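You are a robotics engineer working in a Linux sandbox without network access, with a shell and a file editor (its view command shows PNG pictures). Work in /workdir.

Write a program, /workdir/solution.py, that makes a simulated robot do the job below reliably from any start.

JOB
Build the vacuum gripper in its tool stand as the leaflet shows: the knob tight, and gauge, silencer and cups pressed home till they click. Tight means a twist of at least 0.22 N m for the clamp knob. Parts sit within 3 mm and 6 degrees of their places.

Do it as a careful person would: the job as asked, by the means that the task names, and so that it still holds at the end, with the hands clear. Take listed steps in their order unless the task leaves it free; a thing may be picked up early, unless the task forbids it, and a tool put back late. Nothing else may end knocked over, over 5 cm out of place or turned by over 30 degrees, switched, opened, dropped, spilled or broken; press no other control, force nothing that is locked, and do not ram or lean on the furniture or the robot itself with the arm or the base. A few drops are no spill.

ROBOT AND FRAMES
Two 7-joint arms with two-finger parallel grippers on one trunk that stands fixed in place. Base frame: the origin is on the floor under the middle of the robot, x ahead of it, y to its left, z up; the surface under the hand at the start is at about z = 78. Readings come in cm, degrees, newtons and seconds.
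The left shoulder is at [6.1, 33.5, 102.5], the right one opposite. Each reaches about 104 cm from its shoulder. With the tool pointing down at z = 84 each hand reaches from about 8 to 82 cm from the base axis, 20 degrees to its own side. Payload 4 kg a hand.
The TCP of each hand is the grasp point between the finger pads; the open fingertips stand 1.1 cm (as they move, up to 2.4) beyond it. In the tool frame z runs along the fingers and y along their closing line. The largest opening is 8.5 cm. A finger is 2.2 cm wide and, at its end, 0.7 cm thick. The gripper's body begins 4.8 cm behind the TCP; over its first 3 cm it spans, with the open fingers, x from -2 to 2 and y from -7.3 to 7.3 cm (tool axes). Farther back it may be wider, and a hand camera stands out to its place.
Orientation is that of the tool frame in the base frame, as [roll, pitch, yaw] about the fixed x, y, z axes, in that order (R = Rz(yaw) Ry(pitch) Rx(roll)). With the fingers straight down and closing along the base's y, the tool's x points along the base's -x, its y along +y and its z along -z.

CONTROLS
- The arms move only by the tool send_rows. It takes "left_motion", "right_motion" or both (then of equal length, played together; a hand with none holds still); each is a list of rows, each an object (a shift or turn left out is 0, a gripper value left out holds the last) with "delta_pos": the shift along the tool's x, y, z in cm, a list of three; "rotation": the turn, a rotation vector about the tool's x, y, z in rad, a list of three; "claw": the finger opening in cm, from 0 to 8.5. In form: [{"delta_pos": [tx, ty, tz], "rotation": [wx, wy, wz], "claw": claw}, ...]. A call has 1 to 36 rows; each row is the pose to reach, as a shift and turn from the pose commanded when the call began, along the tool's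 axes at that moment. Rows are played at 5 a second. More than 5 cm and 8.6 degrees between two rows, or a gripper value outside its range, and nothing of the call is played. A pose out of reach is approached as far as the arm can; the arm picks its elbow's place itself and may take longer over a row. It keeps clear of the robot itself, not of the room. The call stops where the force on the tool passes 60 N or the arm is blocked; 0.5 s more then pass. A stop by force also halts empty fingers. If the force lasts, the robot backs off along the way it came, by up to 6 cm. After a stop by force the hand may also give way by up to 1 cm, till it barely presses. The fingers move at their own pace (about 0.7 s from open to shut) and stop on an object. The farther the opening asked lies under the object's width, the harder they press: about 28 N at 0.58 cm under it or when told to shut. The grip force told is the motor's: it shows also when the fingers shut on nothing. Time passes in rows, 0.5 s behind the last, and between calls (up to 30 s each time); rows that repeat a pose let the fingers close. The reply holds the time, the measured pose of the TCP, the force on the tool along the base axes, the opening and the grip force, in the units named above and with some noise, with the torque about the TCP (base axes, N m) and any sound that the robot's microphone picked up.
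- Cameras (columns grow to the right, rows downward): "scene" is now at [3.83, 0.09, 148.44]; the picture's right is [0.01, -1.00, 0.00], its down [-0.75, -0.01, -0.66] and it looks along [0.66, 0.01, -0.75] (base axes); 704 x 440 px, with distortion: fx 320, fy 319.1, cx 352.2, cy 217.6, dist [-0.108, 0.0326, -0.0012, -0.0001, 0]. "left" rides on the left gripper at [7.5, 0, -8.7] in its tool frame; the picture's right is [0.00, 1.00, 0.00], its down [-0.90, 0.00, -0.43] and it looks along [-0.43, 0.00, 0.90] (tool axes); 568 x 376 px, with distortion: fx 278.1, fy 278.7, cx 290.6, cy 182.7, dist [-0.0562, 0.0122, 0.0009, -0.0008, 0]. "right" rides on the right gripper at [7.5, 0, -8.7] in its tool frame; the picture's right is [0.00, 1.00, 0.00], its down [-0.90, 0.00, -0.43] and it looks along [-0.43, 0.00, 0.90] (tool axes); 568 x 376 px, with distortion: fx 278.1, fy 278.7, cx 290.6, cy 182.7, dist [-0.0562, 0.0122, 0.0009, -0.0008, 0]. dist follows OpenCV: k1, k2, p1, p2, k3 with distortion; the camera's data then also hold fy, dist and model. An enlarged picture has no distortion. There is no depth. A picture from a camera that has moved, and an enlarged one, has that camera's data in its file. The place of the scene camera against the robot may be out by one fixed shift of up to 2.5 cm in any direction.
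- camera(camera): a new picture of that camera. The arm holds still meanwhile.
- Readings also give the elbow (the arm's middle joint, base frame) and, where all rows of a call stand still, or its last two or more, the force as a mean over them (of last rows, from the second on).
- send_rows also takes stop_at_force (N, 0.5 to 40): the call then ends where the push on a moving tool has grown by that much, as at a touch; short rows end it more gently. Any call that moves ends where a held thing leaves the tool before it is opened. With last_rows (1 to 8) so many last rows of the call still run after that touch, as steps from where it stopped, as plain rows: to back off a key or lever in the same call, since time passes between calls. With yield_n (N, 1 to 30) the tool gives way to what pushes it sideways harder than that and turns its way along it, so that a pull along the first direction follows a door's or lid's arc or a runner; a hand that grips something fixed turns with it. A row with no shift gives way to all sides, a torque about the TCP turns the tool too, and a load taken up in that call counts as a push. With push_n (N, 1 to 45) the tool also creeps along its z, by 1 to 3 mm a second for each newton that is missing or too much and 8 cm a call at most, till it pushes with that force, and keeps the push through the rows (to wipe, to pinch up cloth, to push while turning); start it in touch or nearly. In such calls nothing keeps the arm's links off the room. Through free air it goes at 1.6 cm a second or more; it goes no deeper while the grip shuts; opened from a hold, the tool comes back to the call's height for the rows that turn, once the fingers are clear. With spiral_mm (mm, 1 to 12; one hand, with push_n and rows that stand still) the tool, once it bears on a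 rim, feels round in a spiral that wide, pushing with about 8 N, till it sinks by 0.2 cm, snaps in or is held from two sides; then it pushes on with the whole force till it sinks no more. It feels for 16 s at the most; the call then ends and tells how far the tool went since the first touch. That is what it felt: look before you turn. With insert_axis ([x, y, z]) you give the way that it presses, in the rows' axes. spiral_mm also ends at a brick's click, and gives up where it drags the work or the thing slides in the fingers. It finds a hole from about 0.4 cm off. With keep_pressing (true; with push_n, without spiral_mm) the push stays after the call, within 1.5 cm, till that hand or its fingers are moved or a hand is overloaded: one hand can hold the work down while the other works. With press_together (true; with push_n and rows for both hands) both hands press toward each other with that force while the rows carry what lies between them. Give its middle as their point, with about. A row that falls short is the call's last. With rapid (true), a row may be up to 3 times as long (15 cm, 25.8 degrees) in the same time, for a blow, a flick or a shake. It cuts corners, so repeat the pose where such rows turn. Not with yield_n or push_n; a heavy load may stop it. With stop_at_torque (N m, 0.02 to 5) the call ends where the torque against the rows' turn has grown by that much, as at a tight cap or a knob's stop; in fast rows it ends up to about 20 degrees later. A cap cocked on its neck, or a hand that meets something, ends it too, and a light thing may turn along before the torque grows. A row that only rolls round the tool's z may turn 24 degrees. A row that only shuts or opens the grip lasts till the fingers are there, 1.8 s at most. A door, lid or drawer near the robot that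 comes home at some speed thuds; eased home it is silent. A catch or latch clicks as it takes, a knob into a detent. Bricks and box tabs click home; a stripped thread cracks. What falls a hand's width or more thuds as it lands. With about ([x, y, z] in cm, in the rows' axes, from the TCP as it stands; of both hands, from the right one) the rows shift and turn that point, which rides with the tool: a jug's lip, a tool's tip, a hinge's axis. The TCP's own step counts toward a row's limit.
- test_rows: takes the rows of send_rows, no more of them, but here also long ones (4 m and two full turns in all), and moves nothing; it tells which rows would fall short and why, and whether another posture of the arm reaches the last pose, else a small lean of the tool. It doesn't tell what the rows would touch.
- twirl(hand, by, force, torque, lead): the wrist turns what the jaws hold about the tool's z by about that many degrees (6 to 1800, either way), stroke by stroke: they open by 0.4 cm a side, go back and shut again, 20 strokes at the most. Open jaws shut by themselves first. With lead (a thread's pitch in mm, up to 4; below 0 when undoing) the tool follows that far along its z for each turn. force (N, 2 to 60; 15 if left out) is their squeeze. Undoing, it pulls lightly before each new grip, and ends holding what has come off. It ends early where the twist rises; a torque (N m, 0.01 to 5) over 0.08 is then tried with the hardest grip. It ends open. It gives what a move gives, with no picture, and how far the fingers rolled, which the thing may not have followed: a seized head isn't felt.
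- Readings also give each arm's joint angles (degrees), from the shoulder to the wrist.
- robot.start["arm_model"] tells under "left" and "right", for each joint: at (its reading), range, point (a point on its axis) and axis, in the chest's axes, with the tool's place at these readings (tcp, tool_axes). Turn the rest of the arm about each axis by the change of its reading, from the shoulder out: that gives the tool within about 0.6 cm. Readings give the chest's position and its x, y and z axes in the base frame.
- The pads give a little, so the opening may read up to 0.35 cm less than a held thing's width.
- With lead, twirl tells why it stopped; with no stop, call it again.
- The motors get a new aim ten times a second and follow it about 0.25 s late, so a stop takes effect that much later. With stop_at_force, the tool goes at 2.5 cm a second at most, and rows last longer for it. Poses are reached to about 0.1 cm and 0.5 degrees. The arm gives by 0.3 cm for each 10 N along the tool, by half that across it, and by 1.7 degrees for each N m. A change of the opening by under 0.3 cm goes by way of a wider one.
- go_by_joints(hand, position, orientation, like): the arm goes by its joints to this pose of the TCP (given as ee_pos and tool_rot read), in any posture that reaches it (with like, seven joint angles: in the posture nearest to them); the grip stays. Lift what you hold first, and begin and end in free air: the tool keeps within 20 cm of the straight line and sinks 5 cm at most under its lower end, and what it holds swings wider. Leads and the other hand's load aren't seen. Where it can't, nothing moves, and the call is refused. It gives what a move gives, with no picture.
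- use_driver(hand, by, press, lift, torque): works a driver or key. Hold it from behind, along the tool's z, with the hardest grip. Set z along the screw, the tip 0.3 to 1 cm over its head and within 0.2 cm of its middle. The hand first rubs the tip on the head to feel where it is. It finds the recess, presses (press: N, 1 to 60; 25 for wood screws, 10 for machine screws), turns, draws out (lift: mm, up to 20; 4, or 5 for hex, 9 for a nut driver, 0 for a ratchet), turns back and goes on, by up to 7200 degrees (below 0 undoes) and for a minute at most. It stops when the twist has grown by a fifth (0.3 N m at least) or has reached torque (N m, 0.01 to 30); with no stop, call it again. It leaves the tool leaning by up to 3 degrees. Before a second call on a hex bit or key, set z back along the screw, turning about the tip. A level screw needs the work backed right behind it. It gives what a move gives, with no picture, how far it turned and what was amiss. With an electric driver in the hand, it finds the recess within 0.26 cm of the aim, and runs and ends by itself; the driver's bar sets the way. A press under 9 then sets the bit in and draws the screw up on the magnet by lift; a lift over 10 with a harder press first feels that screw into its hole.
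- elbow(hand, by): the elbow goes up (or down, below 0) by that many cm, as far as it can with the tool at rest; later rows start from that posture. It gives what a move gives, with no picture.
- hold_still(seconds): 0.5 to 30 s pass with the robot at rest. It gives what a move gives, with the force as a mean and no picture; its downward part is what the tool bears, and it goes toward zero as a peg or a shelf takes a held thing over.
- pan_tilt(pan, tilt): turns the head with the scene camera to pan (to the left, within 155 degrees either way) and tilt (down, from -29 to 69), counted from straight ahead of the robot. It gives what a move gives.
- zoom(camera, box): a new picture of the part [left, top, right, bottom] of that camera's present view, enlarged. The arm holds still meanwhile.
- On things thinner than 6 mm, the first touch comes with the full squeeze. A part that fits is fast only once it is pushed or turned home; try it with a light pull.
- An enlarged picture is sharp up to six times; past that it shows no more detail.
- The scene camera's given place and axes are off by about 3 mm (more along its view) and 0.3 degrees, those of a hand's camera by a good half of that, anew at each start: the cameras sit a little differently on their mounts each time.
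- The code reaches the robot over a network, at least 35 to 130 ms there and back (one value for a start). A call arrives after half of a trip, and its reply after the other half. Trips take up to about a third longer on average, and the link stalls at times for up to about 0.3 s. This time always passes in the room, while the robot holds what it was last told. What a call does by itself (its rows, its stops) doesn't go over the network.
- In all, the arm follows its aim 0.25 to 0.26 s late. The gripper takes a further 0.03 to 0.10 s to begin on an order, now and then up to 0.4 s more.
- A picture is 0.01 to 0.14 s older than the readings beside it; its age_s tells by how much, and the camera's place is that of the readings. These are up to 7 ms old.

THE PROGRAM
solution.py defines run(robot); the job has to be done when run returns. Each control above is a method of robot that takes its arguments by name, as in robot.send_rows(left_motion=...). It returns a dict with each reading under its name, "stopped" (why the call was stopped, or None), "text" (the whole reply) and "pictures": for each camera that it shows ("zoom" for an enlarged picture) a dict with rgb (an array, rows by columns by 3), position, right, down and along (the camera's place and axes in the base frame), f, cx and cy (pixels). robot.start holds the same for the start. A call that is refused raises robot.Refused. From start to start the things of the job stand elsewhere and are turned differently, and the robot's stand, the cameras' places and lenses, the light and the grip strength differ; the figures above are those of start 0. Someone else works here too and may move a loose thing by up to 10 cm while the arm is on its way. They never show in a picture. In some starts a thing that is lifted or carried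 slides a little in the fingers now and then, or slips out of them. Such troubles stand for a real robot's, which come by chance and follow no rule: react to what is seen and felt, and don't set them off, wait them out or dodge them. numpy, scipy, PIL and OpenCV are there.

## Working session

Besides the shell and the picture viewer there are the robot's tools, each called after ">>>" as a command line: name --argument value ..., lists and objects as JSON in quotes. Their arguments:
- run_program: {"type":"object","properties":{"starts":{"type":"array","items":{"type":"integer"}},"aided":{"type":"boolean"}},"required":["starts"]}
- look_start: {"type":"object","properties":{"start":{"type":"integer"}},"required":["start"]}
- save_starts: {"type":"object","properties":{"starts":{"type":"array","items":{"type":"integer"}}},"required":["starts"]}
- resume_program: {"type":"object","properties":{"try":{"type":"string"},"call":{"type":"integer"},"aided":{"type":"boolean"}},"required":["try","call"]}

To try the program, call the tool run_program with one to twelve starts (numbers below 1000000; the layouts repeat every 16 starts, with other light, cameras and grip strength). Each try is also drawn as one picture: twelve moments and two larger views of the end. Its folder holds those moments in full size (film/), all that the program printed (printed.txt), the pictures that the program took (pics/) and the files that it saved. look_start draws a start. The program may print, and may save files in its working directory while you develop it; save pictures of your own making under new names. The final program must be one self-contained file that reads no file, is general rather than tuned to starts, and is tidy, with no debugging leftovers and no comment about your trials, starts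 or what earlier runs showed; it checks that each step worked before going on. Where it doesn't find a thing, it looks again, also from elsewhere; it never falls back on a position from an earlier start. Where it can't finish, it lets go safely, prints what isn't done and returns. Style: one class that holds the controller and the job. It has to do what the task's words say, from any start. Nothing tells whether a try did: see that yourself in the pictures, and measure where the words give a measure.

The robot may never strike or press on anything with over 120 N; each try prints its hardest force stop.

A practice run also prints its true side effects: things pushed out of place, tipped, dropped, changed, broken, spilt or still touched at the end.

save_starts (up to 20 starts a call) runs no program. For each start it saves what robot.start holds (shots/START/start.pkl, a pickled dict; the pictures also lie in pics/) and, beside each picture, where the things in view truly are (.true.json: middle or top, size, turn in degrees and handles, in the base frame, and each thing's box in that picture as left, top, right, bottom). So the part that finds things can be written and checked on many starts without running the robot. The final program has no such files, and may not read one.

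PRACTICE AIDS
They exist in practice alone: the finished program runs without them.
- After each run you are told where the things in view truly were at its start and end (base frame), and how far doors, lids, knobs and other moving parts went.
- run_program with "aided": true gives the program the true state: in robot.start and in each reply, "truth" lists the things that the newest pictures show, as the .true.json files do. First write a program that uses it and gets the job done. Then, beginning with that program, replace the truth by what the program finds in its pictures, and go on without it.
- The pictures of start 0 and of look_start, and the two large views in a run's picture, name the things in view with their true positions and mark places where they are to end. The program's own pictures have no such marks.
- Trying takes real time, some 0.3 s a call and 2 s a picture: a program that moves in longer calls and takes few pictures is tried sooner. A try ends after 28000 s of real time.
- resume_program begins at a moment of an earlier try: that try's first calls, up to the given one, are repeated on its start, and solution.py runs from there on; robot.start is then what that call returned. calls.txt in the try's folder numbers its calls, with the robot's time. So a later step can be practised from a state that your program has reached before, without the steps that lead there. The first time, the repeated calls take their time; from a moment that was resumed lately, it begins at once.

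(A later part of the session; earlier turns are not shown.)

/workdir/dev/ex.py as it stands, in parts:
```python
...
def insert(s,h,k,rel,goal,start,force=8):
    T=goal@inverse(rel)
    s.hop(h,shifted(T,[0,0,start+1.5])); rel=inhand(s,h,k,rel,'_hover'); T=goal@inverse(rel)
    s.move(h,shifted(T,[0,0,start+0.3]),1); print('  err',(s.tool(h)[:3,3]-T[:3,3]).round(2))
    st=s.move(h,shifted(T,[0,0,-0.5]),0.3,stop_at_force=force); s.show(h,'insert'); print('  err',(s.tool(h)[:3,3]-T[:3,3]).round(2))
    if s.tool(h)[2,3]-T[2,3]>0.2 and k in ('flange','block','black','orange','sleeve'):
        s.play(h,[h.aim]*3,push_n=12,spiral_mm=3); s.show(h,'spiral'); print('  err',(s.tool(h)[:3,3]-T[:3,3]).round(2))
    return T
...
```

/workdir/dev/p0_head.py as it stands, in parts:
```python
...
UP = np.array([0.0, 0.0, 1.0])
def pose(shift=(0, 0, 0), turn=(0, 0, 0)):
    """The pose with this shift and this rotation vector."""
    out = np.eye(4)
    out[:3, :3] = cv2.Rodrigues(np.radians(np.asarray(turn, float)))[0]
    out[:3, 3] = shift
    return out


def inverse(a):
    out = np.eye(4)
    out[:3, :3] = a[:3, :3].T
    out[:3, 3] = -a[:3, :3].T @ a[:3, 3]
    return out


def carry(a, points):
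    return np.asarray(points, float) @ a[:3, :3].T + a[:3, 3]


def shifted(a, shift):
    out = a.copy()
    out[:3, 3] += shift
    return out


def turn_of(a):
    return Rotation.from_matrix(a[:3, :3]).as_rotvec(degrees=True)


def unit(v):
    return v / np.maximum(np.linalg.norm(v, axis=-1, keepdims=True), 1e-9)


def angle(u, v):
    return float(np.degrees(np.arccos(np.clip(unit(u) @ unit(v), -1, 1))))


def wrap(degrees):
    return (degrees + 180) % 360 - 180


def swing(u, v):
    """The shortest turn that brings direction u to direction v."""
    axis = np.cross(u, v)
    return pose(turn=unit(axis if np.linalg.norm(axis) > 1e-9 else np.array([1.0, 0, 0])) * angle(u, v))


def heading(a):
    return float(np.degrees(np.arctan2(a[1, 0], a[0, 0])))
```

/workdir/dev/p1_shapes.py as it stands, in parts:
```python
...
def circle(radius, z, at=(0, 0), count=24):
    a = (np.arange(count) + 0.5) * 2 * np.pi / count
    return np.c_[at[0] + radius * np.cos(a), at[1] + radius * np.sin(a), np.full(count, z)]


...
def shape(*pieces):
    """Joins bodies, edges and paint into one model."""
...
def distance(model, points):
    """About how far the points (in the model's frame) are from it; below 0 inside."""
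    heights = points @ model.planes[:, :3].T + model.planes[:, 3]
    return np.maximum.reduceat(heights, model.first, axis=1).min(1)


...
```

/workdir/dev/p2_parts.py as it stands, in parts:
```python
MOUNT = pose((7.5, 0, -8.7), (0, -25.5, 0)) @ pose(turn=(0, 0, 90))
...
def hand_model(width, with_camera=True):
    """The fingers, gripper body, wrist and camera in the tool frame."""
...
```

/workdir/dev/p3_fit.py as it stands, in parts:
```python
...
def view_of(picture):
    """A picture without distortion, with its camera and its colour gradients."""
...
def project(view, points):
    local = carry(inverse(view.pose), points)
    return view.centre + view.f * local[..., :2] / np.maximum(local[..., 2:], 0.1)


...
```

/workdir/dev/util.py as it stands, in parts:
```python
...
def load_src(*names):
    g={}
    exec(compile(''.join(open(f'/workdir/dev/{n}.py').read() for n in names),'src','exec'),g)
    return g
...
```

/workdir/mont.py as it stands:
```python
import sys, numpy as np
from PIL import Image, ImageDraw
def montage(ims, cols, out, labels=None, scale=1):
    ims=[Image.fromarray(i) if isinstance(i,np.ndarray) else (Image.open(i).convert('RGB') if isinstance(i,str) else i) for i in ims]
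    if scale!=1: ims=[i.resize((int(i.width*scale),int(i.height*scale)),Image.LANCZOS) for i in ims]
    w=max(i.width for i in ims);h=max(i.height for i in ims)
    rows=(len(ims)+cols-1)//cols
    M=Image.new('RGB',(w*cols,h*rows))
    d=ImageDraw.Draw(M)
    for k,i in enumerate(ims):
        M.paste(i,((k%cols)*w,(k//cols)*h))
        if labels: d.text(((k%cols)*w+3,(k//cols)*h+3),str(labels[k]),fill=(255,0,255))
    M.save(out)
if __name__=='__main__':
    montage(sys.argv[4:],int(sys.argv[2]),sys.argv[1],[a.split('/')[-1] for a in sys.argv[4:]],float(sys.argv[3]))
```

>>> run_program --starts '[1]'

```text
start 1: the program ran to its end; ended at 37 s after 60 calls; force stops 0; side effects: none; picture: runs/010_start1/film.png
truly, at the start (base frame, cm): tool stand middle [56.6, -2.3, 78.8], turned -94.0 degrees; tool flange middle [68.8, 9.2, 81.4], turned -174.0 degrees; ejector block middle [47.6, 22.7, 79.9], turned -79.0 degrees; black cross arm middle [44.3, 11.1, 80.1], turned 179.0 degrees; orange cross arm middle [59.9, 23.5, 80.5], turned 134.0 degrees; spacer sleeve middle [66.2, -1.6, 78.9], turned 42.0 degrees; spacer sleeve middle [74.1, -13.0, 78.9], turned 124.0 degrees; spacer sleeve middle [47.9, -30.9, 79.3], turned -60.0 degrees; spacer sleeve middle [45.3, -41.7, 79.3], turned -151.0 degrees; clamp knob middle [41.3, -12.9, 78.9], turned -74.0 degrees; vacuum gauge middle [63.2, -31.8, 80.4], turned -24.0 degrees; bronze silencer middle [67.2, -5.7, 80.1], turned -106.0 degrees; suction cup middle [46.8, 5.3, 79.3], turned -162.0 degrees; suction cup middle [57.5, -32.5, 79.7], turned -8.0 degrees; suction cup middle [65.9, -15.4, 79.5], turned -48.0 degrees; suction cup middle [48.7, -22.7, 79.7], turned -87.0 degrees
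truly, at the end (base frame, cm): tool stand middle [56.6, -2.3, 78.8], turned -94.0 degrees; tool flange middle [68.8, 9.2, 81.4], turned -174.0 degrees; ejector block middle [47.6, 22.7, 79.9], turned -79.0 degrees; black cross arm middle [44.3, 11.1, 80.1], turned 179.0 degrees; orange cross arm middle [59.9, 23.5, 80.5], turned 134.0 degrees; spacer sleeve middle [66.2, -1.6, 78.9], turned 42.0 degrees; spacer sleeve middle [47.9, -30.9, 79.3], turned -60.0 degrees; spacer sleeve middle [45.3, -41.7, 79.3], turned -151.0 degrees; clamp knob middle [41.3, -12.9, 78.9], turned -74.0 degrees; vacuum gauge middle [63.2, -31.8, 80.4], turned -24.0 degrees; bronze silencer middle [67.2, -5.7, 80.1], turned -106.0 degrees; suction cup middle [46.8, 5.3, 79.3], turned -162.0 degrees; suction cup middle [57.5, -32.5, 79.7], turned -8.0 degrees; suction cup middle [65.9, -15.4, 79.5], turned -48.0 degrees; suction cup middle [48.7, -22.7, 79.7], turned -87.0 degrees; cup tray middle [55.8, -30.5, 78.7], turned -90.0 degrees
, 11, 12, 13 (row 4: joint 6, 7 at its end (1 is at the shoulder); short by 4.2 cm and 4.0 degrees; another posture of the arm reaches the last pose)
  no (50, 22, 90) -180 right hand would fall short: row 3, 4, 5, 6, 7, 8, 9, 10, 11, 12, 13, 14, 15, 16, 17, 18, 19 (row 3: joint 6, 7 at its end (1 is at the shoulder); short by 2.4 cm and 5.0 degrees; another posture of the arm reaches the last pose)
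  no (50, -45, 90) -180 right hand would fall short: row 5, 6, 7, 8, 9, 10, 11, 12, 13, 14, 15, 16, 17, 18, 19 (row 5: joint 6, 7 at its end (1 is at the shoulder); short by 0.8 cm and 5.0 degrees; another posture of the arm reaches the last pose)
ok [ 41. -45.  90.] -90 J [  28.   77.  118.  115.  -65.  109. -175.] E [ 43. -15. 111.] t 25.6
  no (70, -20, 90) -150 right hand would fall short: row 1, 2, 3, 4, 5, 6, 7, 8, 9, 10 (row 1: joint 6, 7 at its end (1 is at the shoulder); short by 3.3 cm and 5.0 degrees; another posture of the arm reaches the last pose)
ok [ 70. -20.  90.] 30 J [  33.   72.   90.   48.  -77.  102. -134.] E [ 40. -12. 115.] t 29.8
ok [ 50. -20.  90.] 30 J [  61.   68.  102.   99.  -67.   98. -108.] E [ 26.   0. 118.] t 31.7
ok [ 50. -20.  90.] -30 J [  60.   72.  106.   98.  -69.  102. -167.] E [ 27.   1. 115.] t 34.2
  no (35, -50, 100) -120 right hand would fall short: row 8, 9, 10, 11, 12, 13 (row 8: joint 6, 7 at its end (1 is at the shoulder); short by 1.8 cm and 5.0 degrees; another posture of the arm reaches the last pose)
  no (60, 0, 92) -120 right hand would fall short: row 2, 3, 4, 5, 6, 7, 8, 9, 10, 11, 12, 13 (row 2: joint 6, 7 at its end (1 is at the shoulder); short by 1.6 cm and 7.0 degrees; another posture of the arm reaches the last pose)
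elbow down [ 50. -20.  90.] -30 J [  58.   78.  114.   98.  -74.  111. -164.] E [ 30.   1. 110.] t 36.0
  no (50, 0, 92) -120 right hand would fall short: row 2, 3, 4, 5, 6, 7, 8, 9, 10, 11, 12, 13 (row 2: joint 6, 7 at its end (1 is at the shoulder); short by 1.3 cm and 6.0 degrees; another posture of the arm reaches the last pose)
  no (50, -30, 92) -120 right hand would fall short: row 3, 4, 5, 6, 7, 8, 9, 10, 11, 12, 13 (row 3: joint 6, 7 at its end (1 is at the shoulder); short by 0.7 cm and 7.0 degrees; another posture of the arm reaches the last pose)
  no (50, 0, 92) -120 right hand would fall short: row 2, 3, 4, 5, 6, 7, 8, 9, 10, 11, 12, 13 (row 2: joint 6, 7 at its end (1 is at the shoulder); short by 1.3 cm and 6.0 degrees; another posture of the arm reaches the last pose)
```

```bash
cd /workdir; head -18 runs/010_start1/printed.txt | cut -c1-900; python3 - <<'E'
import pickle
for n in range(16):
    s=pickle.load(open(f'/workdir/shots/{n}/start.pkl','rb'))
    print(n,[(s[h+'_ee_pos'],s[h+'_tool_rot'][2],[round(a) for a in s[h+'_joint angles']]) for h in ('left','right')])
E
```

```text
{'at': [-27.42, 28.16, -61.16, 83.45, 24.63, 82.73, 146.09], 'range': [[-175.0, 175.0], [-126.0, 126.0], [-175.0, 175.0], [2.0, 145.0], [-175.0, 175.0], [-117.0, 117.0], [-175.0, 175.0]], 'point': [[6.0, -33.0, -12.84], [5.75, -33.48, 0.0], [14.27, -38.62, 18.55], [22.79, -42.69, 37.36], [39.66, -30.66, 35.01], [48.37, -24.79, 33.68], [48.38, -24.76, 16.93]], 'axis': [[0.0, 0.0, 1.0], [0.4605, 0.8876, 0.0], [-0.4189, 0.2173, -0.8817], [-0.4634, 0.7838, 0.4134], [-0.8236, -0.5531, 0.1255], [-0.5575, 0.8302, -0.0001], [-0.0009, -0.0005, 1.0]], 'slides': [False, False, False, False, False, False, False], 'tcp': [48.39, -24.76, 2.73], 'tool_axes': [[-1.0, 0.0004, -0.0009], [0.0004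, 1.0, 0.0005], [0.0009, 0.0005, -1.0]]}
start [ 48. -25. 105.] 0 J [-27.  28. -61.  83.  25.  83. 146.] E [ 23. -43. 139.] t 0.0
ok [ 40.  45. 108.] 40 J [-26.   7.  -8.  93.   1.  80. 159.] E [ 11.  36. 144.] t 2.7
ok [ 45. -15. 106.] 0 J [-14.  27. -60.  83.  24.  84. 133.] E [ 24. -38. 140.] t 4.2
ok [52.  2. 97.] -60 J [ 21.  45. -36.  61.  25.  81.  68.] E [ 34. -23. 132.] t 6.7
ok [60.  0. 97.] -150 J [ 26.  50. -15.  44.  12.  87.  -7.] E [ 35. -19. 129.] t 10.0
ok [57. -6. 97.] 120 J [ 29.  40.   2.  63.  -2.  77. -87.] E [ 30. -20. 135.] t 13.3
ok [ 57. -16. 106.] 120 J [ 20.  32.   3.  60.  -2.  88. -77.] E [ 27. -26. 138.] t 14.9
ok [ 40. -35. 108.] -40 J [  64.   32.  107.   97.  -30.   92. -176.] E [ 17. -13. 138.] t 20.4
  no (41, -13, 95) -90 right hand would fall short: row 3, 4, 5, 6, 7, 8 (row 3: joint 6, 7 at its end (1 is at the shoulder); short by 1.0 cm and 2.0 degrees; another posture of the arm reaches the last pose)
elbow up [ 40. -35. 108.] -40 J [  64.   32.  107.   97.  -30.   92. -176.] E [ 17. -14. 138.] t 21.6
clock: 21.6
left_ee_pos: [39.9, 44.96, 108.05]
left_tool_rot: [179.9, 0.0, -140.0]
left_contact_force: [0.2, 0.4, 0.6]
left_moment: [-0.02, -0.01, 0.01]
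left_width: 8.52
left_gripper_force: 0.0
0 [([44.43, 11.87, 111.18], 180.0, [13, 19, -24, 73, 7, 89, 145]), ([51.54, -35.71, 102.03], 180.0, [30, 26, 52, 86, -21, 78, -157])]
1 [([44.03, 13.29, 111.24], 180.0, [8, 18, -29, 75, 9, 89, 145]), ([48.38, -24.74, 105.21], -180.0, [-27, 28, -61, 83, 25, 83, 146])]
2 [([48.79, 23.92, 106.85], -180.0, [-8, 20, -30, 80, 10, 82, 159]), ([41.64, -19.53, 109.15], -180.0, [-29, 22, -71, 86, 21, 87, 138])]
3 [([43.37, 15.28, 111.77], 180.0, [4, 16, -30, 77, 8, 89, 147]), ([50.19, -20.83, 103.63], -180.0, [-14, 28, -47, 81, 20, 80, 147])]
4 [([45.51, 6.51, 107.85], 180.0, [22, 24, -20, 71, 8, 86, 140]), ([45.0, -30.51, 110.44], -180.0, [-46, 28, -81, 82, 28, 92, 148])]
5 [([44.55, 11.44, 111.46], 180.0, [10, 20, -28, 72, 9, 90, 143]), ([48.74, -24.08, 106.36], -180.0, [-27, 30, -65, 81, 27, 86, 144])]
6 [([41.08, 20.68, 109.53], -180.0, [-31, 19, -68, 87, 18, 86, 142]), ([41.73, -19.36, 110.93], -180.0, [-23, 17, -60, 83, 15, 88, 144])]
7 [([52.29, 14.87, 103.68], 180.0, [-2, 32, -42, 73, 21, 83, 142]), ([42.9, -16.57, 108.0], 180.0, [-11, 19, -49, 84, 14, 83, 142])]
8 [([43.04, 16.16, 107.47], -180.0, [-17, 23, -61, 84, 20, 84, 136]), ([49.91, -21.53, 103.36], -180.0, [-22, 33, -62, 82, 29, 82, 140])]
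9 [([47.67, 26.11, 104.64], -180.0, [-8, 18, -24, 87, 8, 77, 164]), ([43.88, -13.71, 107.34], -180.0, [0, 20, -38, 82, 12, 83, 142])]
10 [([42.42, 17.72, 108.74], -180.0, [0, 14, -30, 85, 7, 83, 150]), ([49.88, -21.55, 102.89], 180.0, [-19, 30, -55, 83, 24, 80, 144])]
11 [([43.86, 13.85, 110.49], -180.0, [7, 18, -29, 77, 8, 88, 146]), ([47.51, -26.46, 103.05], -180.0, [-35, 33, -72, 88, 31, 82, 141])]
12 [([42.8, 16.86, 111.71], 180.0, [-4, 15, -38, 79, 9, 89, 147]), ([42.51, -17.58, 110.95], 180.0, [-16, 18, -54, 81, 15, 88, 142])]
13 [([50.35, 20.42, 104.29], -180.0, [-19, 33, -61, 79, 29, 84, 139]), ([40.05, -22.64, 112.81], 180.0, [-41, 24, -86, 84, 24, 94, 137])]
14 [([41.45, 19.9, 112.52], 180.0, [-5, 11, -31, 82, 6, 89, 154]), ([43.85, -13.83, 112.35], 180.0, [2, 19, -36, 74, 11, 91, 143])]
15 [([44.89, 10.02, 109.22], 180.0, [14, 21, -24, 74, 9, 87, 142]), ([43.13, -33.11, 109.92], 179.9, [120, -33, 82, 90, 33, 94, 144])]
```

```bash
cd /workdir
python3 - <<'E'
import pickle,sys
sys.path.insert(0,'dev')
from util import *
S=pickle.load(open('runs/005_start6/shots.pkl','rb'))
for i,s in enumerate(S): print(i,s['name'],s['hand'],np.round(s['pic']['position'],1),np.round(s['pic']['along'],2),round(s['pic']['f']))
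sv=[s for s in S if 'surv' in s['name'] or s['name'].startswith('sv')]
E
cat dev/e4.py | head -30
```

```text
0 survey left [ 41.  27. 123.] [ 0.61 -0.   -0.8 ] 514
1 survey left [ 41.  27. 123.] [ 0.61 -0.   -0.79] 513
2 wide left [ 41.  27. 123.] [ 0.61 -0.   -0.79] 261
3 survey left [ 41.   33.9 123.2] [ 0.61 -0.01 -0.79] 514
4 survey left [ 41.   33.9 123.2] [ 0.61 -0.01 -0.79] 513
5 wide left [ 41.   33.9 123.2] [ 0.61 -0.01 -0.79] 261
6 survey left [ 47.9  26.8 123. ] [ 0.61  0.   -0.79] 514
7 survey left [ 47.9  26.8 123. ] [ 0.61  0.   -0.79] 513
8 wide left [ 47.9  26.8 123. ] [ 0.61  0.   -0.79] 261
9 survey right [ 40.8 -21.9 122.9] [ 0.61  0.   -0.8 ] 514
10 survey right [ 40.8 -21.9 122.9] [ 0.61  0.   -0.8 ] 513
11 wide right [ 40.8 -21.9 122.9] [ 0.61  0.   -0.8 ] 261
12 survey right [ 41.  -14.9 122.8] [ 0.61 -0.   -0.79] 514
13 survey right [ 41.  -14.9 122.8] [ 0.61 -0.   -0.79] 513
14 wide right [ 41.  -14.9 122.8] [ 0.61 -0.   -0.79] 261
15 survey right [ 47.7 -22.1 122.7] [ 0.61  0.   -0.79] 514
16 survey right [ 47.7 -22.1 122.7] [ 0.61 -0.   -0.79] 513
17 wide right [ 47.7 -22.1 122.7] [ 0.61 -0.   -0.79] 261
18 stand left [49.   2.6 99. ] [ 0.58  0.   -0.81] 545
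19 stand left [ 60.1  -0.5 103.3] [ 0.12  0.14 -0.98] 545
20 flange left [ 46.4  -2.8 101.9] [ 0.22  0.27 -0.94] 910
21 stand left [ 66.4  -7.3 101.6] [-0.15  0.4  -0.9 ] 545
22 flange left [55.7 -8.8 99.5] [-0.2   0.55 -0.81] 910
23 stand left [68.8 -4.9 98.6] [-0.49  0.37 -0.79] 545
24 stand left [ 69.7  10.4 101.2] [-0.28 -0.33 -0.9 ] 545
25 flange left [59.3 12.9 99.6] [-0.38 -0.44 -0.82] 910
26 orange left [ 70.7   0.8 100.3] [-0.12  0.59 -0.79] 545
27 orange left [ 70.7   0.8 100.3] [-0.12  0.59 -0.79] 1236
28 orange left [ 63.    8.  101.9] [ 0.33  0.28 -0.9 ] 545
29 orange left [ 63.    8.  101.9] [ 0.33  0.28 -0.9 ] 1246
30 orange left [52.7 11.4 95.5] [ 0.76  0.13 -0.64] 545
31 orange left [52.7 11.4 95.5] [ 0.76  0.13 -0.64] 1246
32 black left [66.  22.8 98.4] [ 0.5   0.42 -0.76] 545
33 black left [66.  22.8 98.4] [ 0.5   0.42 -0.76] 1236
34 black left [56.4 28.6 90.2] [ 0.89  0.16 -0.42] 545
35 black left [56.4 28.6 90.2] [ 0.89  0.16 -0.42] 1236
36 block left [54.  21.2 98.2] [-0.1   0.64 -0.76] 545
37 block left [54.  21.2 98.2] [-0.1   0.64 -0.76] 1246
38 block left [ 43.2  29.5 101.6] [ 0.33  0.28 -0.9 ] 545
39 block left [ 43.2  29.5 101.6] [ 0.33  0.28 -0.9 ] 1236
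40 block left [32.9 33.2 95.3] [ 0.76  0.13 -0.64] 545
41 block left [32.9 33.2 95.3] [ 0.76  0.13 -0.64] 1236
42 fingers left [ 33.8  34.2 116.8] [ 0.37  0.21 -0.9 ] 261
43 fingers left [ 33.6  34.1 116.8] [ 0.38  0.22 -0.9 ] 261
44 fingers left [ 33.7  34.3 116.8] [ 0.37  0.21 -0.9 ] 261
45 fingers left [ 33.6  34.2 116.8] [ 0.38  0.21 -0.9 ] 261
46 fingers left [ 33.6  34.2 116.8] [ 0.37  0.21 -0.91] 261
47 fingers left [ 33.6  34.3 116.8] [ 0.37  0.22 -0.9 ] 261
48 fingers left [ 33.6  34.1 116.8] [ 0.37  0.22 -0.9 ] 261
49 stand right [49.1  2.7 98.8] [ 0.58  0.   -0.82] 545
50 stand right [ 59.9   6.2 103.3] [ 0.12 -0.14 -0.98] 545
51 stand right [ 66.5  12.6 101.2] [-0.15 -0.41 -0.9 ] 545
52 stand right [ 68.   12.  100.8] [-0.22 -0.39 -0.89] 545
53 stand right [ 69.6  -5.1 101.2] [-0.28  0.33 -0.9 ] 545
54 sleeve right [46.7  6.6 93. ] [-0.   -0.72 -0.7 ] 1666
55 silencer right [51.4  9.9 93.9] [ 0.   -0.71 -0.7 ] 1385
56 cup right [58.4  0.5 93.6] [ 0.   -0.71 -0.7 ] 1385
57 gauge right [58.2 -9.  94.4] [ 0.   -0.71 -0.7 ] 1385
def run(robot):
    b=B(robot); h='left'
    b.move(h,[40,15,88],down(60),claw=0,hold=3)
    def show(t): print(t,b.r['clock'],b.r[h+'_ee_pos'],b.r[h+'_tool_rot'],b.r[h+'_contact_force'],b.r.get(h+'_mean force'),b.r['stopped'],b.r[h+'_joint angles'][2])
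    def rows(L,t,**k):
        b.call('send_rows',left_motion=[dict(delta_pos=list(d)) for d in L],**k); show(t)
    for i in range(3): rows([(0,0,0)],'zero')
    b.call('hold_still',seconds=1); show('hold')
    for i in range(4): rows([(0.05,0,0)],'x.05')
    for i in range(3): rows([(-0.2,0,0)]*2,'x-.2')
    for i in range(4): rows([(0,0,1.0)],'z+1')
    for i in range(2):
        rows([(0,0,-4.0)],'z-4'); rows([(0,0,4.0)],'z+4')
    rows([(0,0,.5*i) for i in range(1,11)],'touch',stop_at_force=4); print(b.r['text'][:300])
    rows([(0,0,0)]*3,'zero')
    rows([(0,0,-1)],'up1')
    rows([(0,0,.1*i) for i in range(1,21)],'touch slow',stop_at_force=4)
    rows([(0,0,0)]*3,'zero')
    rows([(0,0,0)]*8,'push15',push_n=15); print(b.r['text'][:200])
    rows([(0,0,0)]*3,'zero')
    rows([(0,0,-1)],'up1')
    rows([(0,0,0)]*8,'push15 from air',push_n=15)
    rows([(0,0,-1)],'up1')
    rows([(0,0,0)]*3,'spiral',push_n=15,spiral_mm=2); print(b.r['text'][:400])
    rows([(0,0,-1)],'up1')
```

```bash
cd /workdir; python3 - <<'E'
import pickle,sys
sys.path.insert(0,'dev')
from util import *
S=pickle.load(open('runs/005_start6/shots.pkl','rb'))
montage([S[i]['pic']['rgb'] for i in (2,11,0,1,9,10,42,48)],2,'/tmp/m.png',scale=0.9)
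E
```

```text
(no output)
```

View /tmp/m.png

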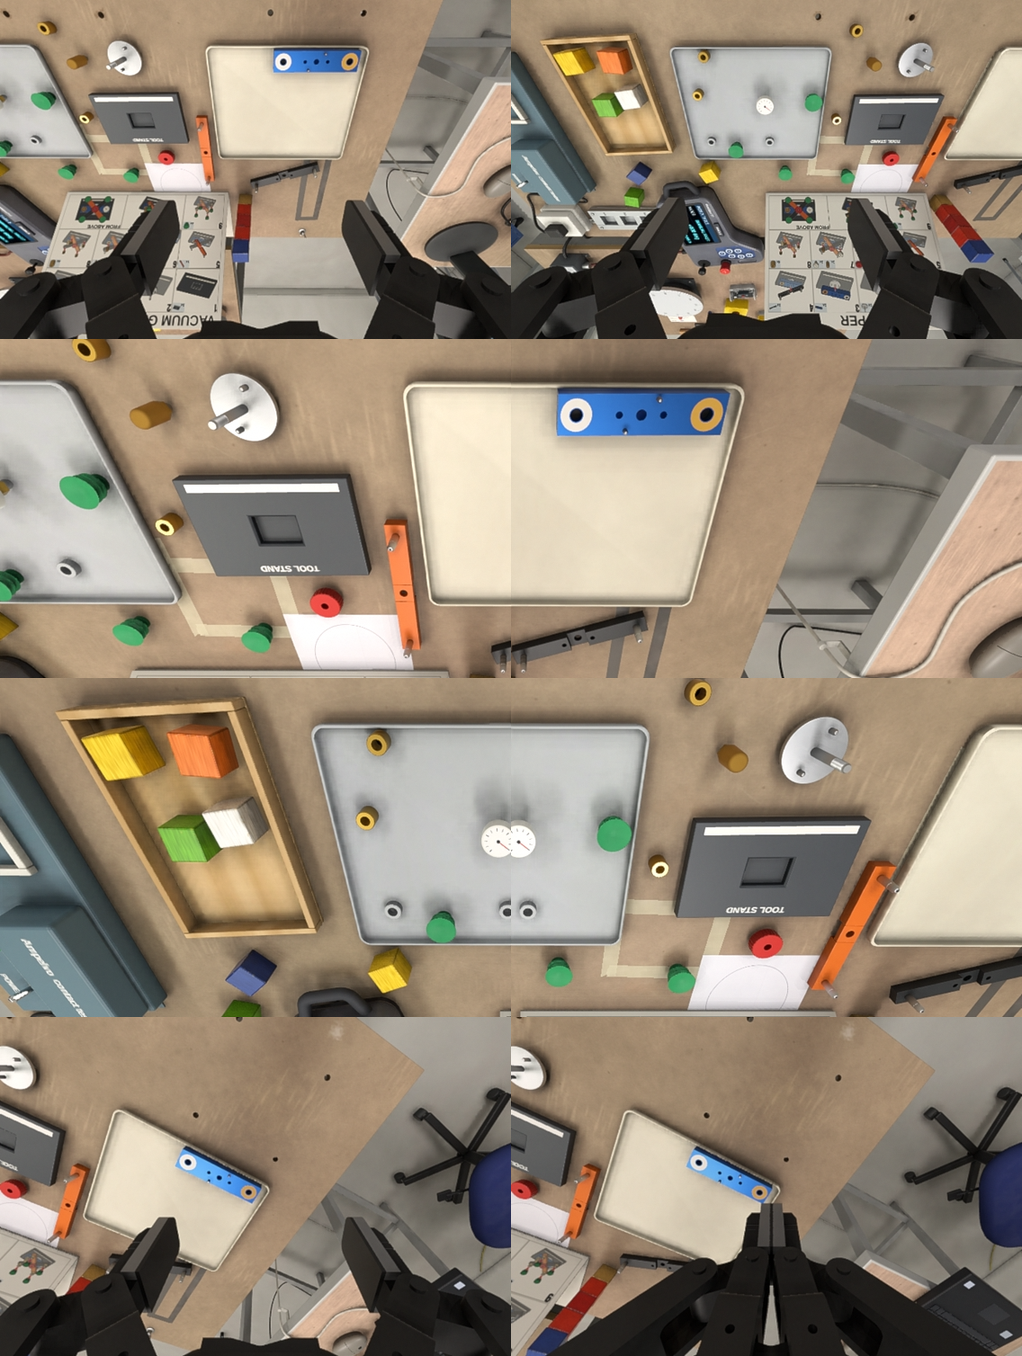

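```bash
cd /workdir/dev; cat > p4_stereo.py <<'E'
def rays_of(view, pixels):
    """The directions in which the camera sees these pixels."""
    return np.concatenate([(pixels - view.centre) / view.f, np.ones_like(pixels[..., :1])], -1) @ view.pose[:3, :3].T


def on_level(view, pixels, z):
    """The points at height z that the camera sees at these pixels."""
    rays = rays_of(view, np.asarray(pixels, float))
    return view.pose[:3, 3] + rays * ((z - view.pose[2, 3]) / np.minimum(rays[..., 2], -0.1))[..., None]


def relief(views, floor):
    """Points in space on the edges that the first view shows, found by sweeping a level plane upward
    till the other views agree with it."""
    def smooth(image):
        return cv2.GaussianBlur(image, (0, 0), 2.0)

    def detail(view):
        log = np.log(view.image + 20)
        fine = log - cv2.GaussianBlur(log, (0, 0), 2.5)
        return fine / np.sqrt(smooth((fine ** 2).sum(2)) + 0.01 ** 2)[..., None]

    first, details = views[0], [detail(v) for v in views]
    above = first.pose[2, 3] - floor
    base = max(np.linalg.norm(v.pose[:3, 3] - first.pose[:3, 3]) for v in views)
    heights = first.pose[2, 3] - 1 / np.arange(1 / (above + 1.5), 1 / (above - 24), 0.8 / (first.f * base))
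    box = np.array([[0, 0], [1, 0], [1, 1], [0, 1]]) * first.size
    textured = smooth((details[0] ** 2).sum(2)) > 0.7
    textured &= np.hypot(*[np.linalg.norm(s, axis=2) for s in first.slopes]) > 4 + first.grain
    costs = np.zeros((len(heights), textured.sum()), np.float32)
    for cost, z in zip(costs, heights):
        for view, image in zip(views[1:], details[1:]):
            warp = cv2.getPerspectiveTransform(*np.float32([project(view, on_level(first, box, z)), box]))
            error = cv2.warpPerspective(image, warp, tuple(first.size)) - details[0]
            cost += smooth(cv2.transform(error * error, np.ones((1, 3))))[textured] / (len(views) - 1)
    best = costs[1:-1].argmin(0) + 1
    low, mid, high = [np.take_along_axis(costs, (best + i)[None], 0)[0] for i in (-1, 0, 1)]
    rival = np.where(np.abs(np.arange(len(heights))[:, None] - best) > 3, costs, 9).min(0)
    z = np.interp(best + (low - high) / np.maximum(2 * (low + high - 2 * mid), 1e-6), np.arange(len(heights)), heights)
    sure = (mid < 0.25) & (rival > 2 * mid + 0.1)
    return on_level(first, np.argwhere(textured)[sure, ::-1], z[sure])


E
cat > t6.py <<'E'
from util import *
import time
g=load_src('p0_head','p1_shapes','p2_parts','p3_fit','p4_stereo'); globals().update(g)
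S=pickle.load(open('/workdir/runs/005_start6/shots.pkl','rb'))
V=[view_of(s['pic']) for s in S[:18]]
def topview(P,k=9):
    im=np.full((70*k,120*k,3),30,np.uint8)
    for p in P[np.argsort(P[:,2])]:
        h=p[2]-78
        c=(70,70,70) if h<0.25 else (40,90,200) if h<0.7 else (0,255,0) if h<1.6 else (255,255,0) if h<5 else (255,120,0) if h<12 else (255,0,255)
        cv2.circle(im,(int((60-p[1])*k),int((105-p[0])*k)),0 if h<0.7 else 1,c,-1)
    return im
if __name__=='__main__':
    ims=[]
    for groups in ([(0,3,6),(1,4,7),(9,12,15),(10,13,16)],[(2,5,8),(11,14,17)]):
        t=time.time(); P=np.vstack([relief([V[i] for i in gr],78) for gr in groups]); print(len(P),time.time()-t)
        ims.append(topview(P))
    montage(ims,1,'/tmp/m.png')
E
python3 t6.py
```

```text
68853 7.386516571044922
56877 2.1260764598846436
```

View /tmp/m.png

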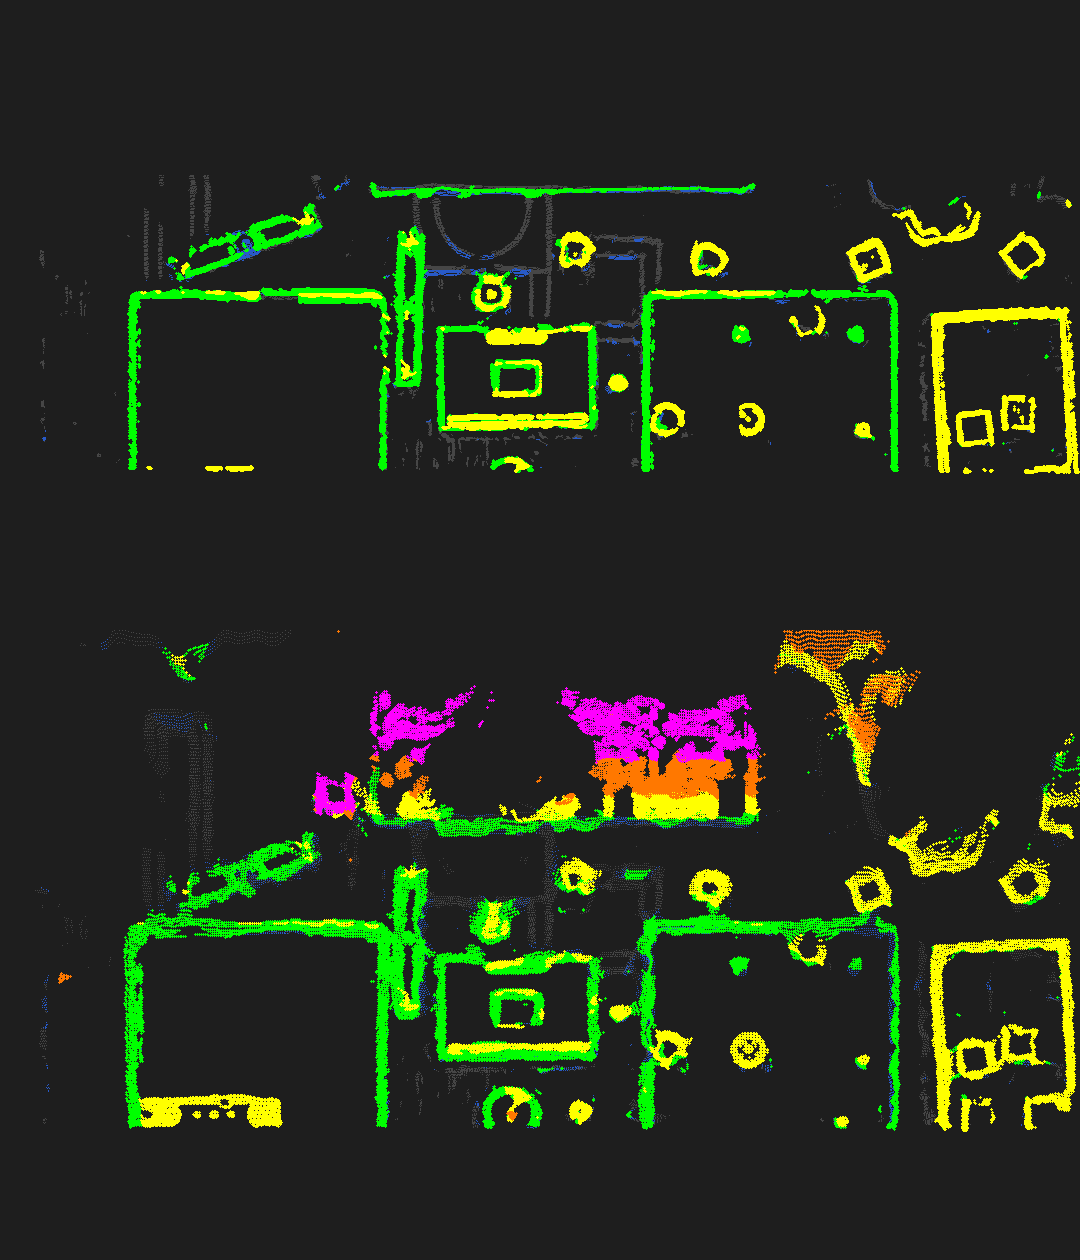

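```bash
cd /workdir/dev
python3 - <<'E'
s=open('p4_stereo.py').read()
a=s.index('def relief')
s=s[:a]+'''def relief(first, others, floor):
    """Points in space on the edges that the first view shows, found by sweeping a level plane upward
    till the other views agree with it."""
    def smooth(image):
        return cv2.GaussianBlur(image, (0, 0), 2.0)

    def detail(view):
        log = np.log(view.image + 20)
        fine = log - cv2.GaussianBlur(log, (0, 0), 2.5)
        return np.dstack([fine / np.sqrt(smooth((fine ** 2).sum(2)) + 0.01 ** 2)[..., None], view.free])

    own, details = detail(first), [detail(view) for view in others]
    above = first.pose[2, 3] - floor
    base = max(np.linalg.norm(view.pose[:3, 3] - first.pose[:3, 3]) for view in others)
    heights = first.pose[2, 3] - 1 / np.arange(1 / (above + 1.5), 1 / (0.5 * above), 1 / (first.f * base))
    box = np.array([[0, 0], [1, 0], [1, 0.5], [0, 0.5]]) * first.size
    textured = (smooth((own[..., :3] ** 2).sum(2)) > 0.7) & (first.free > 0)
    textured &= np.hypot(*[np.linalg.norm(s, axis=2) for s in first.slopes]) > 4 + first.grain
    costs = np.ones((len(heights), textured.sum()), np.float32)
    for cost, z in zip(costs, heights):
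        total, count = 0.1, 0.1
        for view, image in zip(others, details):
            warp = cv2.getPerspectiveTransform(*np.float32([project(view, on_level(first, box, z)), box]))
            error = cv2.warpPerspective(image, warp, tuple(first.size)) - own
            valid = error[..., 3][textured] > -0.01
            total += valid * smooth(cv2.transform(error * error, np.ones((1, 4))))[textured]
            count += valid
        cost[:] = total / count
    best = costs[1:-1].argmin(0) + 1
    low, mid, high = [np.take_along_axis(costs, (best + i)[None], 0)[0] for i in (-1, 0, 1)]
    rival = np.where(np.abs(np.arange(len(heights))[:, None] - best) > 3, costs, 9).min(0)
    z = np.interp(best + (low - high) / np.maximum(2 * (low + high - 2 * mid), 1e-6), np.arange(len(heights)), heights)
    sure = (mid < 0.28) & (rival > 2 * mid + 0.05)
    return on_level(first, np.argwhere(textured)[sure, ::-1], z[sure])


'''
open('p4_stereo.py','w').write(s)
E
cat > p5_arm.py <<'E'
# ----------------------------------------------------------------------------------------- arms

DOWN = np.diag([-1.0, 1.0, -1.0, 1.0])
SIDE = {'left': 1, 'right': -1}
UPPER_ARM, FOREARM, WRIST = 42.1, 31.5, 31.0
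LONGEST_SPAN = 72.7


def hand_pose(at, yaw, lean=(0, 0, 0)):
    """A tool pose from its place, its yaw when pointing down (0: camera toward the robot) and its lean."""
    return pose(at, lean) @ pose(turn=(0, 0, yaw)) @ DOWN


def hand_terms(tool):
    """The reverse of hand_pose, as one vector: place, yaw, lean."""
    lean = swing(-UP, tool[:3, 2])
    return np.r_[tool[:3, 3], heading(inverse(lean) @ tool @ DOWN), turn_of(lean)]


def between(a, b, step=4.5, spin=0):
    """Poses from a (left out) to b; spin adds so many whole turns of the wrist."""
    start, change = hand_terms(a), hand_terms(b) - hand_terms(a)
    change[3] = wrap(change[3]) + 360 * spin
    count = int(max(np.linalg.norm(change[:3]) / step, np.hypot(change[3], np.linalg.norm(change[4:])) / 7.8)) + 1
    return [hand_pose(t[:3], t[3], t[4:]) for t in start + np.outer(np.arange(1, count + 1) / count, change)]


def row(origin, goal):
    step = inverse(origin) @ goal
    return {'delta_pos': step[:3, 3].tolist(), 'rotation': np.radians(turn_of(step)).tolist()}


def posture(hand, tools):
    """The arm for these tool poses with its elbow at the highest: the span from shoulder to wrist, the
    normal of the arm's plane, the wrist's bend and the last joint's angle."""
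    tools = np.asarray(tools)
    axis, across = tools[..., :3, 2], tools[..., :3, 1]
    wrist = tools[..., :3, 3] - WRIST * axis - hand.shoulder
    span, normal = np.linalg.norm(wrist, axis=-1), unit(np.cross(UP, wrist))
    cosine = np.clip((span ** 2 + FOREARM ** 2 - UPPER_ARM ** 2) / (2 * span * FOREARM), -1, 1)[..., None]
    forearm = unit(wrist) * cosine + np.cross(normal, unit(wrist)) * np.sqrt(1 - cosine ** 2)
    hinge = np.cross(forearm, axis)
    roll = np.arctan2(SIDE[hand.name] * (np.cross(hinge, across) * axis).sum(-1), (hinge * across).sum(-1))
    return Bag(span=span, normal=normal, bend=np.degrees(np.arccos((forearm * axis).sum(-1).clip(-1, 1))),
               roll=wrap(np.degrees(roll) + 180))


def within_reach(hand, tool, pivot=None):
    """The tool pose, leaned about the pivot toward the shoulder as far as the arm's length asks."""
    pivot = pose(tool[:3, 3] if pivot is None else pivot)
    lean = pivot @ pose(turn=-0.5 * unit(np.cross(UP, pivot[:3, 3] - hand.shoulder))) @ inverse(pivot)
    for _ in range(100):
        if posture(hand, tool).span > LONGEST_SPAN:
            tool = lean @ tool
    return tool


def gap(model, place, points, limit):
    """How far the nearest of the points is from the model, up to the limit."""
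    box = carry(place, model.corners)
    near = points[((points > box.min(0) - limit) & (points < box.max(0) + limit)).all(1)]
    return distance(model, carry(inverse(place), near)).min(initial=limit)


class Trouble(Exception):
    """A step did not work out."""


class Unreachable(Trouble):
    """The arm cannot follow a path."""


class Dropped(Trouble):
    """A part is no longer between the fingers."""


class GripperBuilder:
    """Drives the two arms through the job."""

    def __init__(self, robot):
        self.robot = robot
        self.state = robot.start
        self.hands = []
        for name in SIDE:
            shoulder = np.add(self.state['chest position'], self.state['arm_model'][name]['point'][1])
            hand = Bag(name=name, shoulder=shoulder, mount=MOUNT, calibrated=False, parked=False, samples=1,
                       width=8.5, load=None, grip=None, views=[])
            hand.aim = self.tool(hand)
            self.hands.append(hand)
        self.floor = 78.0
        self.things = []
        self.clutter = np.zeros((0, 3))
        self.heard = ''

    # ---- readings and moves

    def ask(self, control, **arguments):
        reply = getattr(self.robot, control)(**arguments)
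        if 'left_ee_pos' in reply:
            self.state = reply
        return reply

    def reading(self, hand, name):
        return np.array(self.state[f'{hand.name}_{name}'], float)

    def tool(self, hand):
        turn = Rotation.from_euler('xyz', self.reading(hand, 'tool_rot'), degrees=True)
        return pose(self.reading(hand, 'ee_pos'), turn.as_rotvec(degrees=True))

    def resync(self, hand):
        """Estimates the commanded pose from the measured one and from how far the arm gives."""
        tool = self.tool(hand)
        force = self.reading(hand, 'contact_force') @ tool[:3, :3]
        give = -force * [0.015, 0.015, 0.038] if np.linalg.norm(force) > 3 else np.zeros(3)
        hand.aim, hand.samples = tool @ pose(give), 0

    def play(self, hand, poses, width=None, **options):
        """Sends the poses as rows. Gives the reason if the call was stopped."""
        poses = list(poses)
        while poses:
            rows = [row(hand.aim, p) for p in poses[:36]]
            count = next((i for i, r in enumerate(rows) if np.linalg.norm(r['rotation']) > 2.9), len(rows))
            if width is not None:
                hand.width = float(np.clip(width, 0, 8.5))
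                rows[0]['claw'] = hand.width
            reply = self.ask('send_rows', **{f'{hand.name}_motion': rows[:count]}, **options)
            hand.aim, poses = poses[count - 1], poses[count:]
            error = inverse(hand.aim) @ self.tool(hand)
            astray = np.linalg.norm(error[:3, 3]) > 0.5 or np.linalg.norm(turn_of(error)) > 1.5
            if reply['stopped'] or astray or 'push_n' in options:
                self.resync(hand)
            elif np.linalg.norm(self.reading(hand, 'contact_force')) < 3:
                hand.samples = min(hand.samples + 1, 6)
                hand.aim = hand.aim @ pose(error[:3, 3] / hand.samples, turn_of(error) / hand.samples)
            if reply['stopped']:
                return reply['stopped']
        return None

    def move(self, hand, goal, step=4.5, width=None, **options):
        return self.play(hand, between(hand.aim, goal, step) + [goal], width, **options)

    def set_fingers(self, hand, width):
        self.play(hand, [hand.aim], width)

    def can_follow(self, hand, poses):
        """Asks the robot whether the arm can pass through these poses."""
        picks = np.unique(np.linspace(0, len(poses) - 1, min(len(poses), 30)).round().astype(int))
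        try:
            reply = self.ask('test_rows', **{f'{hand.name}_motion': [row(hand.aim, poses[i]) for i in picks]})
        except self.robot.Refused:
            return False
        return 'fall short' not in reply['text']

    def go_by_joints(self, hand, goal):
        """Brings the arm through free air to the goal, in its plain posture with the elbow up."""
        arm = posture(hand, goal)
        azimuth = np.degrees(np.arctan2(-arm.normal[0], arm.normal[1]))
        self.ask('go_by_joints', hand=hand.name, position=goal[:3, 3].tolist(),
                 orientation=Rotation.from_matrix(goal[:3, :3]).as_euler('xyz', degrees=True).tolist(),
                 like=[float(a) for a in (-SIDE[hand.name] * azimuth, 20, 0, 80, 0, arm.bend, arm.roll)])
        self.resync(hand)

    def raise_elbow(self, hand):
        if abs((self.reading(hand, 'elbow') - hand.shoulder) @ posture(hand, hand.aim).normal) > 7:
            self.ask('elbow', hand=hand.name, by=25)

    # ---- travel

    def obstacles(self, *left_out):
        """Points on everything that stands on the table."""
        things = [t for t in self.things if not any(t is other for other in left_out)]
        return np.vstack([self.clutter] + [carry(t.pose, t.model.skin) for t in things])

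    def room(self, hand, tool, width, points, limit):
        """How far the hand and its load are from the points and from the table, up to the limit."""
        bodies = [(hand_model(round(width, 1)), tool)]
        if hand.load:
            bodies.append((hand.load.model, tool @ hand.grip))
        return min(min(gap(model, place, points, limit), carry(place, model.corners)[:, 2].min() - self.floor)
                   for model, place in bodies)

    def route(self, hand, goal, height, pull):
        """Up to the height, back by pull, across with the turn that keeps the last joint in its range,
        and down to the goal. Gives the rising, the level and the sinking poses."""
        tops = [shifted(p, (0, 0, height - p[2, 3])) for p in (hand.aim, goal)]
        a, d = [within_reach(hand, p) for p in tops]
        b, c = [within_reach(hand, shifted(p, (-np.clip(p[0, 3] - 45, 0, pull), 0, 0))) for p in tops]
        rolls = np.r_[self.reading(hand, 'joint angles')[6], posture(hand, [b] + between(b, c) + [goal]).roll]
        spin = SIDE[hand.name] * round(np.unwrap(rolls, period=360)[-1] / 360)
        return between(hand.aim, a, 3), between(a, b) + between(b, c, spin=spin) + between(c, d), between(d, goal, 3)

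    def travel(self, hand, goal, width=None):
        """Goes to the goal by the lowest way that leaves room all round."""
        for other in self.hands:
            if other is not hand:
                self.park(other)
        self.follow(hand, goal, width)
        hand.parked = False

    def follow(self, hand, goal, width):
        self.raise_elbow(hand)
        points, best = self.obstacles(hand.load), None
        opening = float(self.reading(hand, 'width')) if width is None else width
        wanted = 1.6
        for rise, pull in ((0, 0), (2, 0), (4, 0), (7, 0), (4, 14), (8, 14), (12, 0), (12, 20), (18, 25)):
            up, level, down = self.route(hand, goal, max(hand.aim[2, 3], goal[2, 3]) + rise, pull)
            probes = [p for a, b in zip(up[-1:] + level, level) for p in between(a, b, 2.3)]
            room = min(self.room(hand, p, opening, points, wanted) for p in probes)
            if best is None or room > best[0] + 0.2:
                best = room, up + level + down + [goal]
            if room >= wanted:
                break
        if not self.can_follow(hand, best[1]):
            raise Unreachable(f'the {hand.name} arm cannot reach {goal[:3, 3].round()}')
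        stopped = self.play(hand, best[1], width)
        if hand.load and self.reading(hand, 'width') < 0.4:
            raise Dropped(f'the {hand.load.name} slipped out of the fingers')
        if stopped or np.linalg.norm(self.tool(hand)[:3, 3] - goal[:3, 3]) > 0.6:
            raise Unreachable(f'the {hand.name} hand did not arrive at {goal[:3, 3].round()}')

    def park(self, hand):
        """Takes the hand to its own side, out of the other one's way."""
        if not hand.parked:
            side = SIDE[hand.name]
            yaw = side * np.clip(205 - self.reading(hand, 'joint angles')[6], 70, 340)
            self.follow(hand, hand_pose((38, 47 * side, self.floor + 20), yaw), None)
            hand.parked = True

    # ---- pictures

    def look(self, hand, at=None, radius=None, box=None):
        """An enlarged picture by the hand's camera, of a ball around a point or of a box in its view."""
        camera = self.robot.start['pictures'][hand.name]
        size = np.array(camera['rgb'].shape[1::-1])
        tool = self.tool(hand)
        if box is None:
            local = carry(inverse(tool @ hand.mount), at)
            middle = np.array([camera['cx'], camera['cy']]) + camera['f'] * local[:2] / local[2]
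            half = size / 2 * np.clip(2 * camera['f'] * radius / local[2] / size[1], 1 / 6, 1)
            middle = np.clip(middle, half, size - half)
            box = np.r_[middle - half, middle + half] / np.tile(size, 2)
        picture = self.ask('zoom', camera=hand.name, box=(box * np.tile(size, 2)).tolist())['pictures']['zoom']
        view = view_of(picture)
        tool[:3, :3] = view.pose[:3, :3] @ MOUNT[:3, :3].T
        view.tool, view.pose = tool, tool @ hand.mount
        view.blockers = [(hand_model(round(float(self.reading(hand, 'width')), 1), False), tool)]
        return view

E
cat > e9.py <<'E'

import pickle, time
def run(robot):
    np.set_printoptions(suppress=True)
    t0=time.time()
    s=GripperBuilder(robot); log=[]
    for hand in s.hands:
        side=SIDE[hand.name]
        s.go_by_joints(hand,hand_pose((38,47*side,104),70*side)); hand.parked=True
        log.append(dict(tag='J',j=s.reading(hand,'joint angles'),pred=posture(hand,hand.aim),t=s.state['clock']))
    for hand in s.hands:
        side=SIDE[hand.name]
        for x,y,pitch in ((37,25,12),(43,17,12),(51,25,17),(59,17,22)):
            s.travel(hand,hand_pose((x,y*side,115),6*side,(0,-pitch,0)))
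            log.append(dict(tag='J',j=s.reading(hand,'joint angles'),pred=posture(hand,hand.aim),t=s.state['clock']))
            for tag,box in (('zoom',(0.16,0,0.84,0.68)),('wide',(0,0,1,1))):
                pic={}
                ask=s.ask
                def spy(c,**a):
                    r=ask(c,**a); pic.update(r['pictures']['zoom']); return r
                s.ask=spy; v=s.look(hand,box=np.array(box)); s.ask=ask
                log.append(dict(tag=tag,hand=hand.name,pic=pic,tool=v.tool))
    for l in log:
        if 'pred' in l: l['pred']=vars(l['pred'])
    pickle.dump(log,open('survey.pkl','wb'))
    print('real',round(time.time()-t0),time.strftime('%X'))
E
cat p0_head.py p1_shapes.py p2_parts.py p3_fit.py p4_stereo.py p5_arm.py e9.py > ../solution.py
```

```text
(no output)
```

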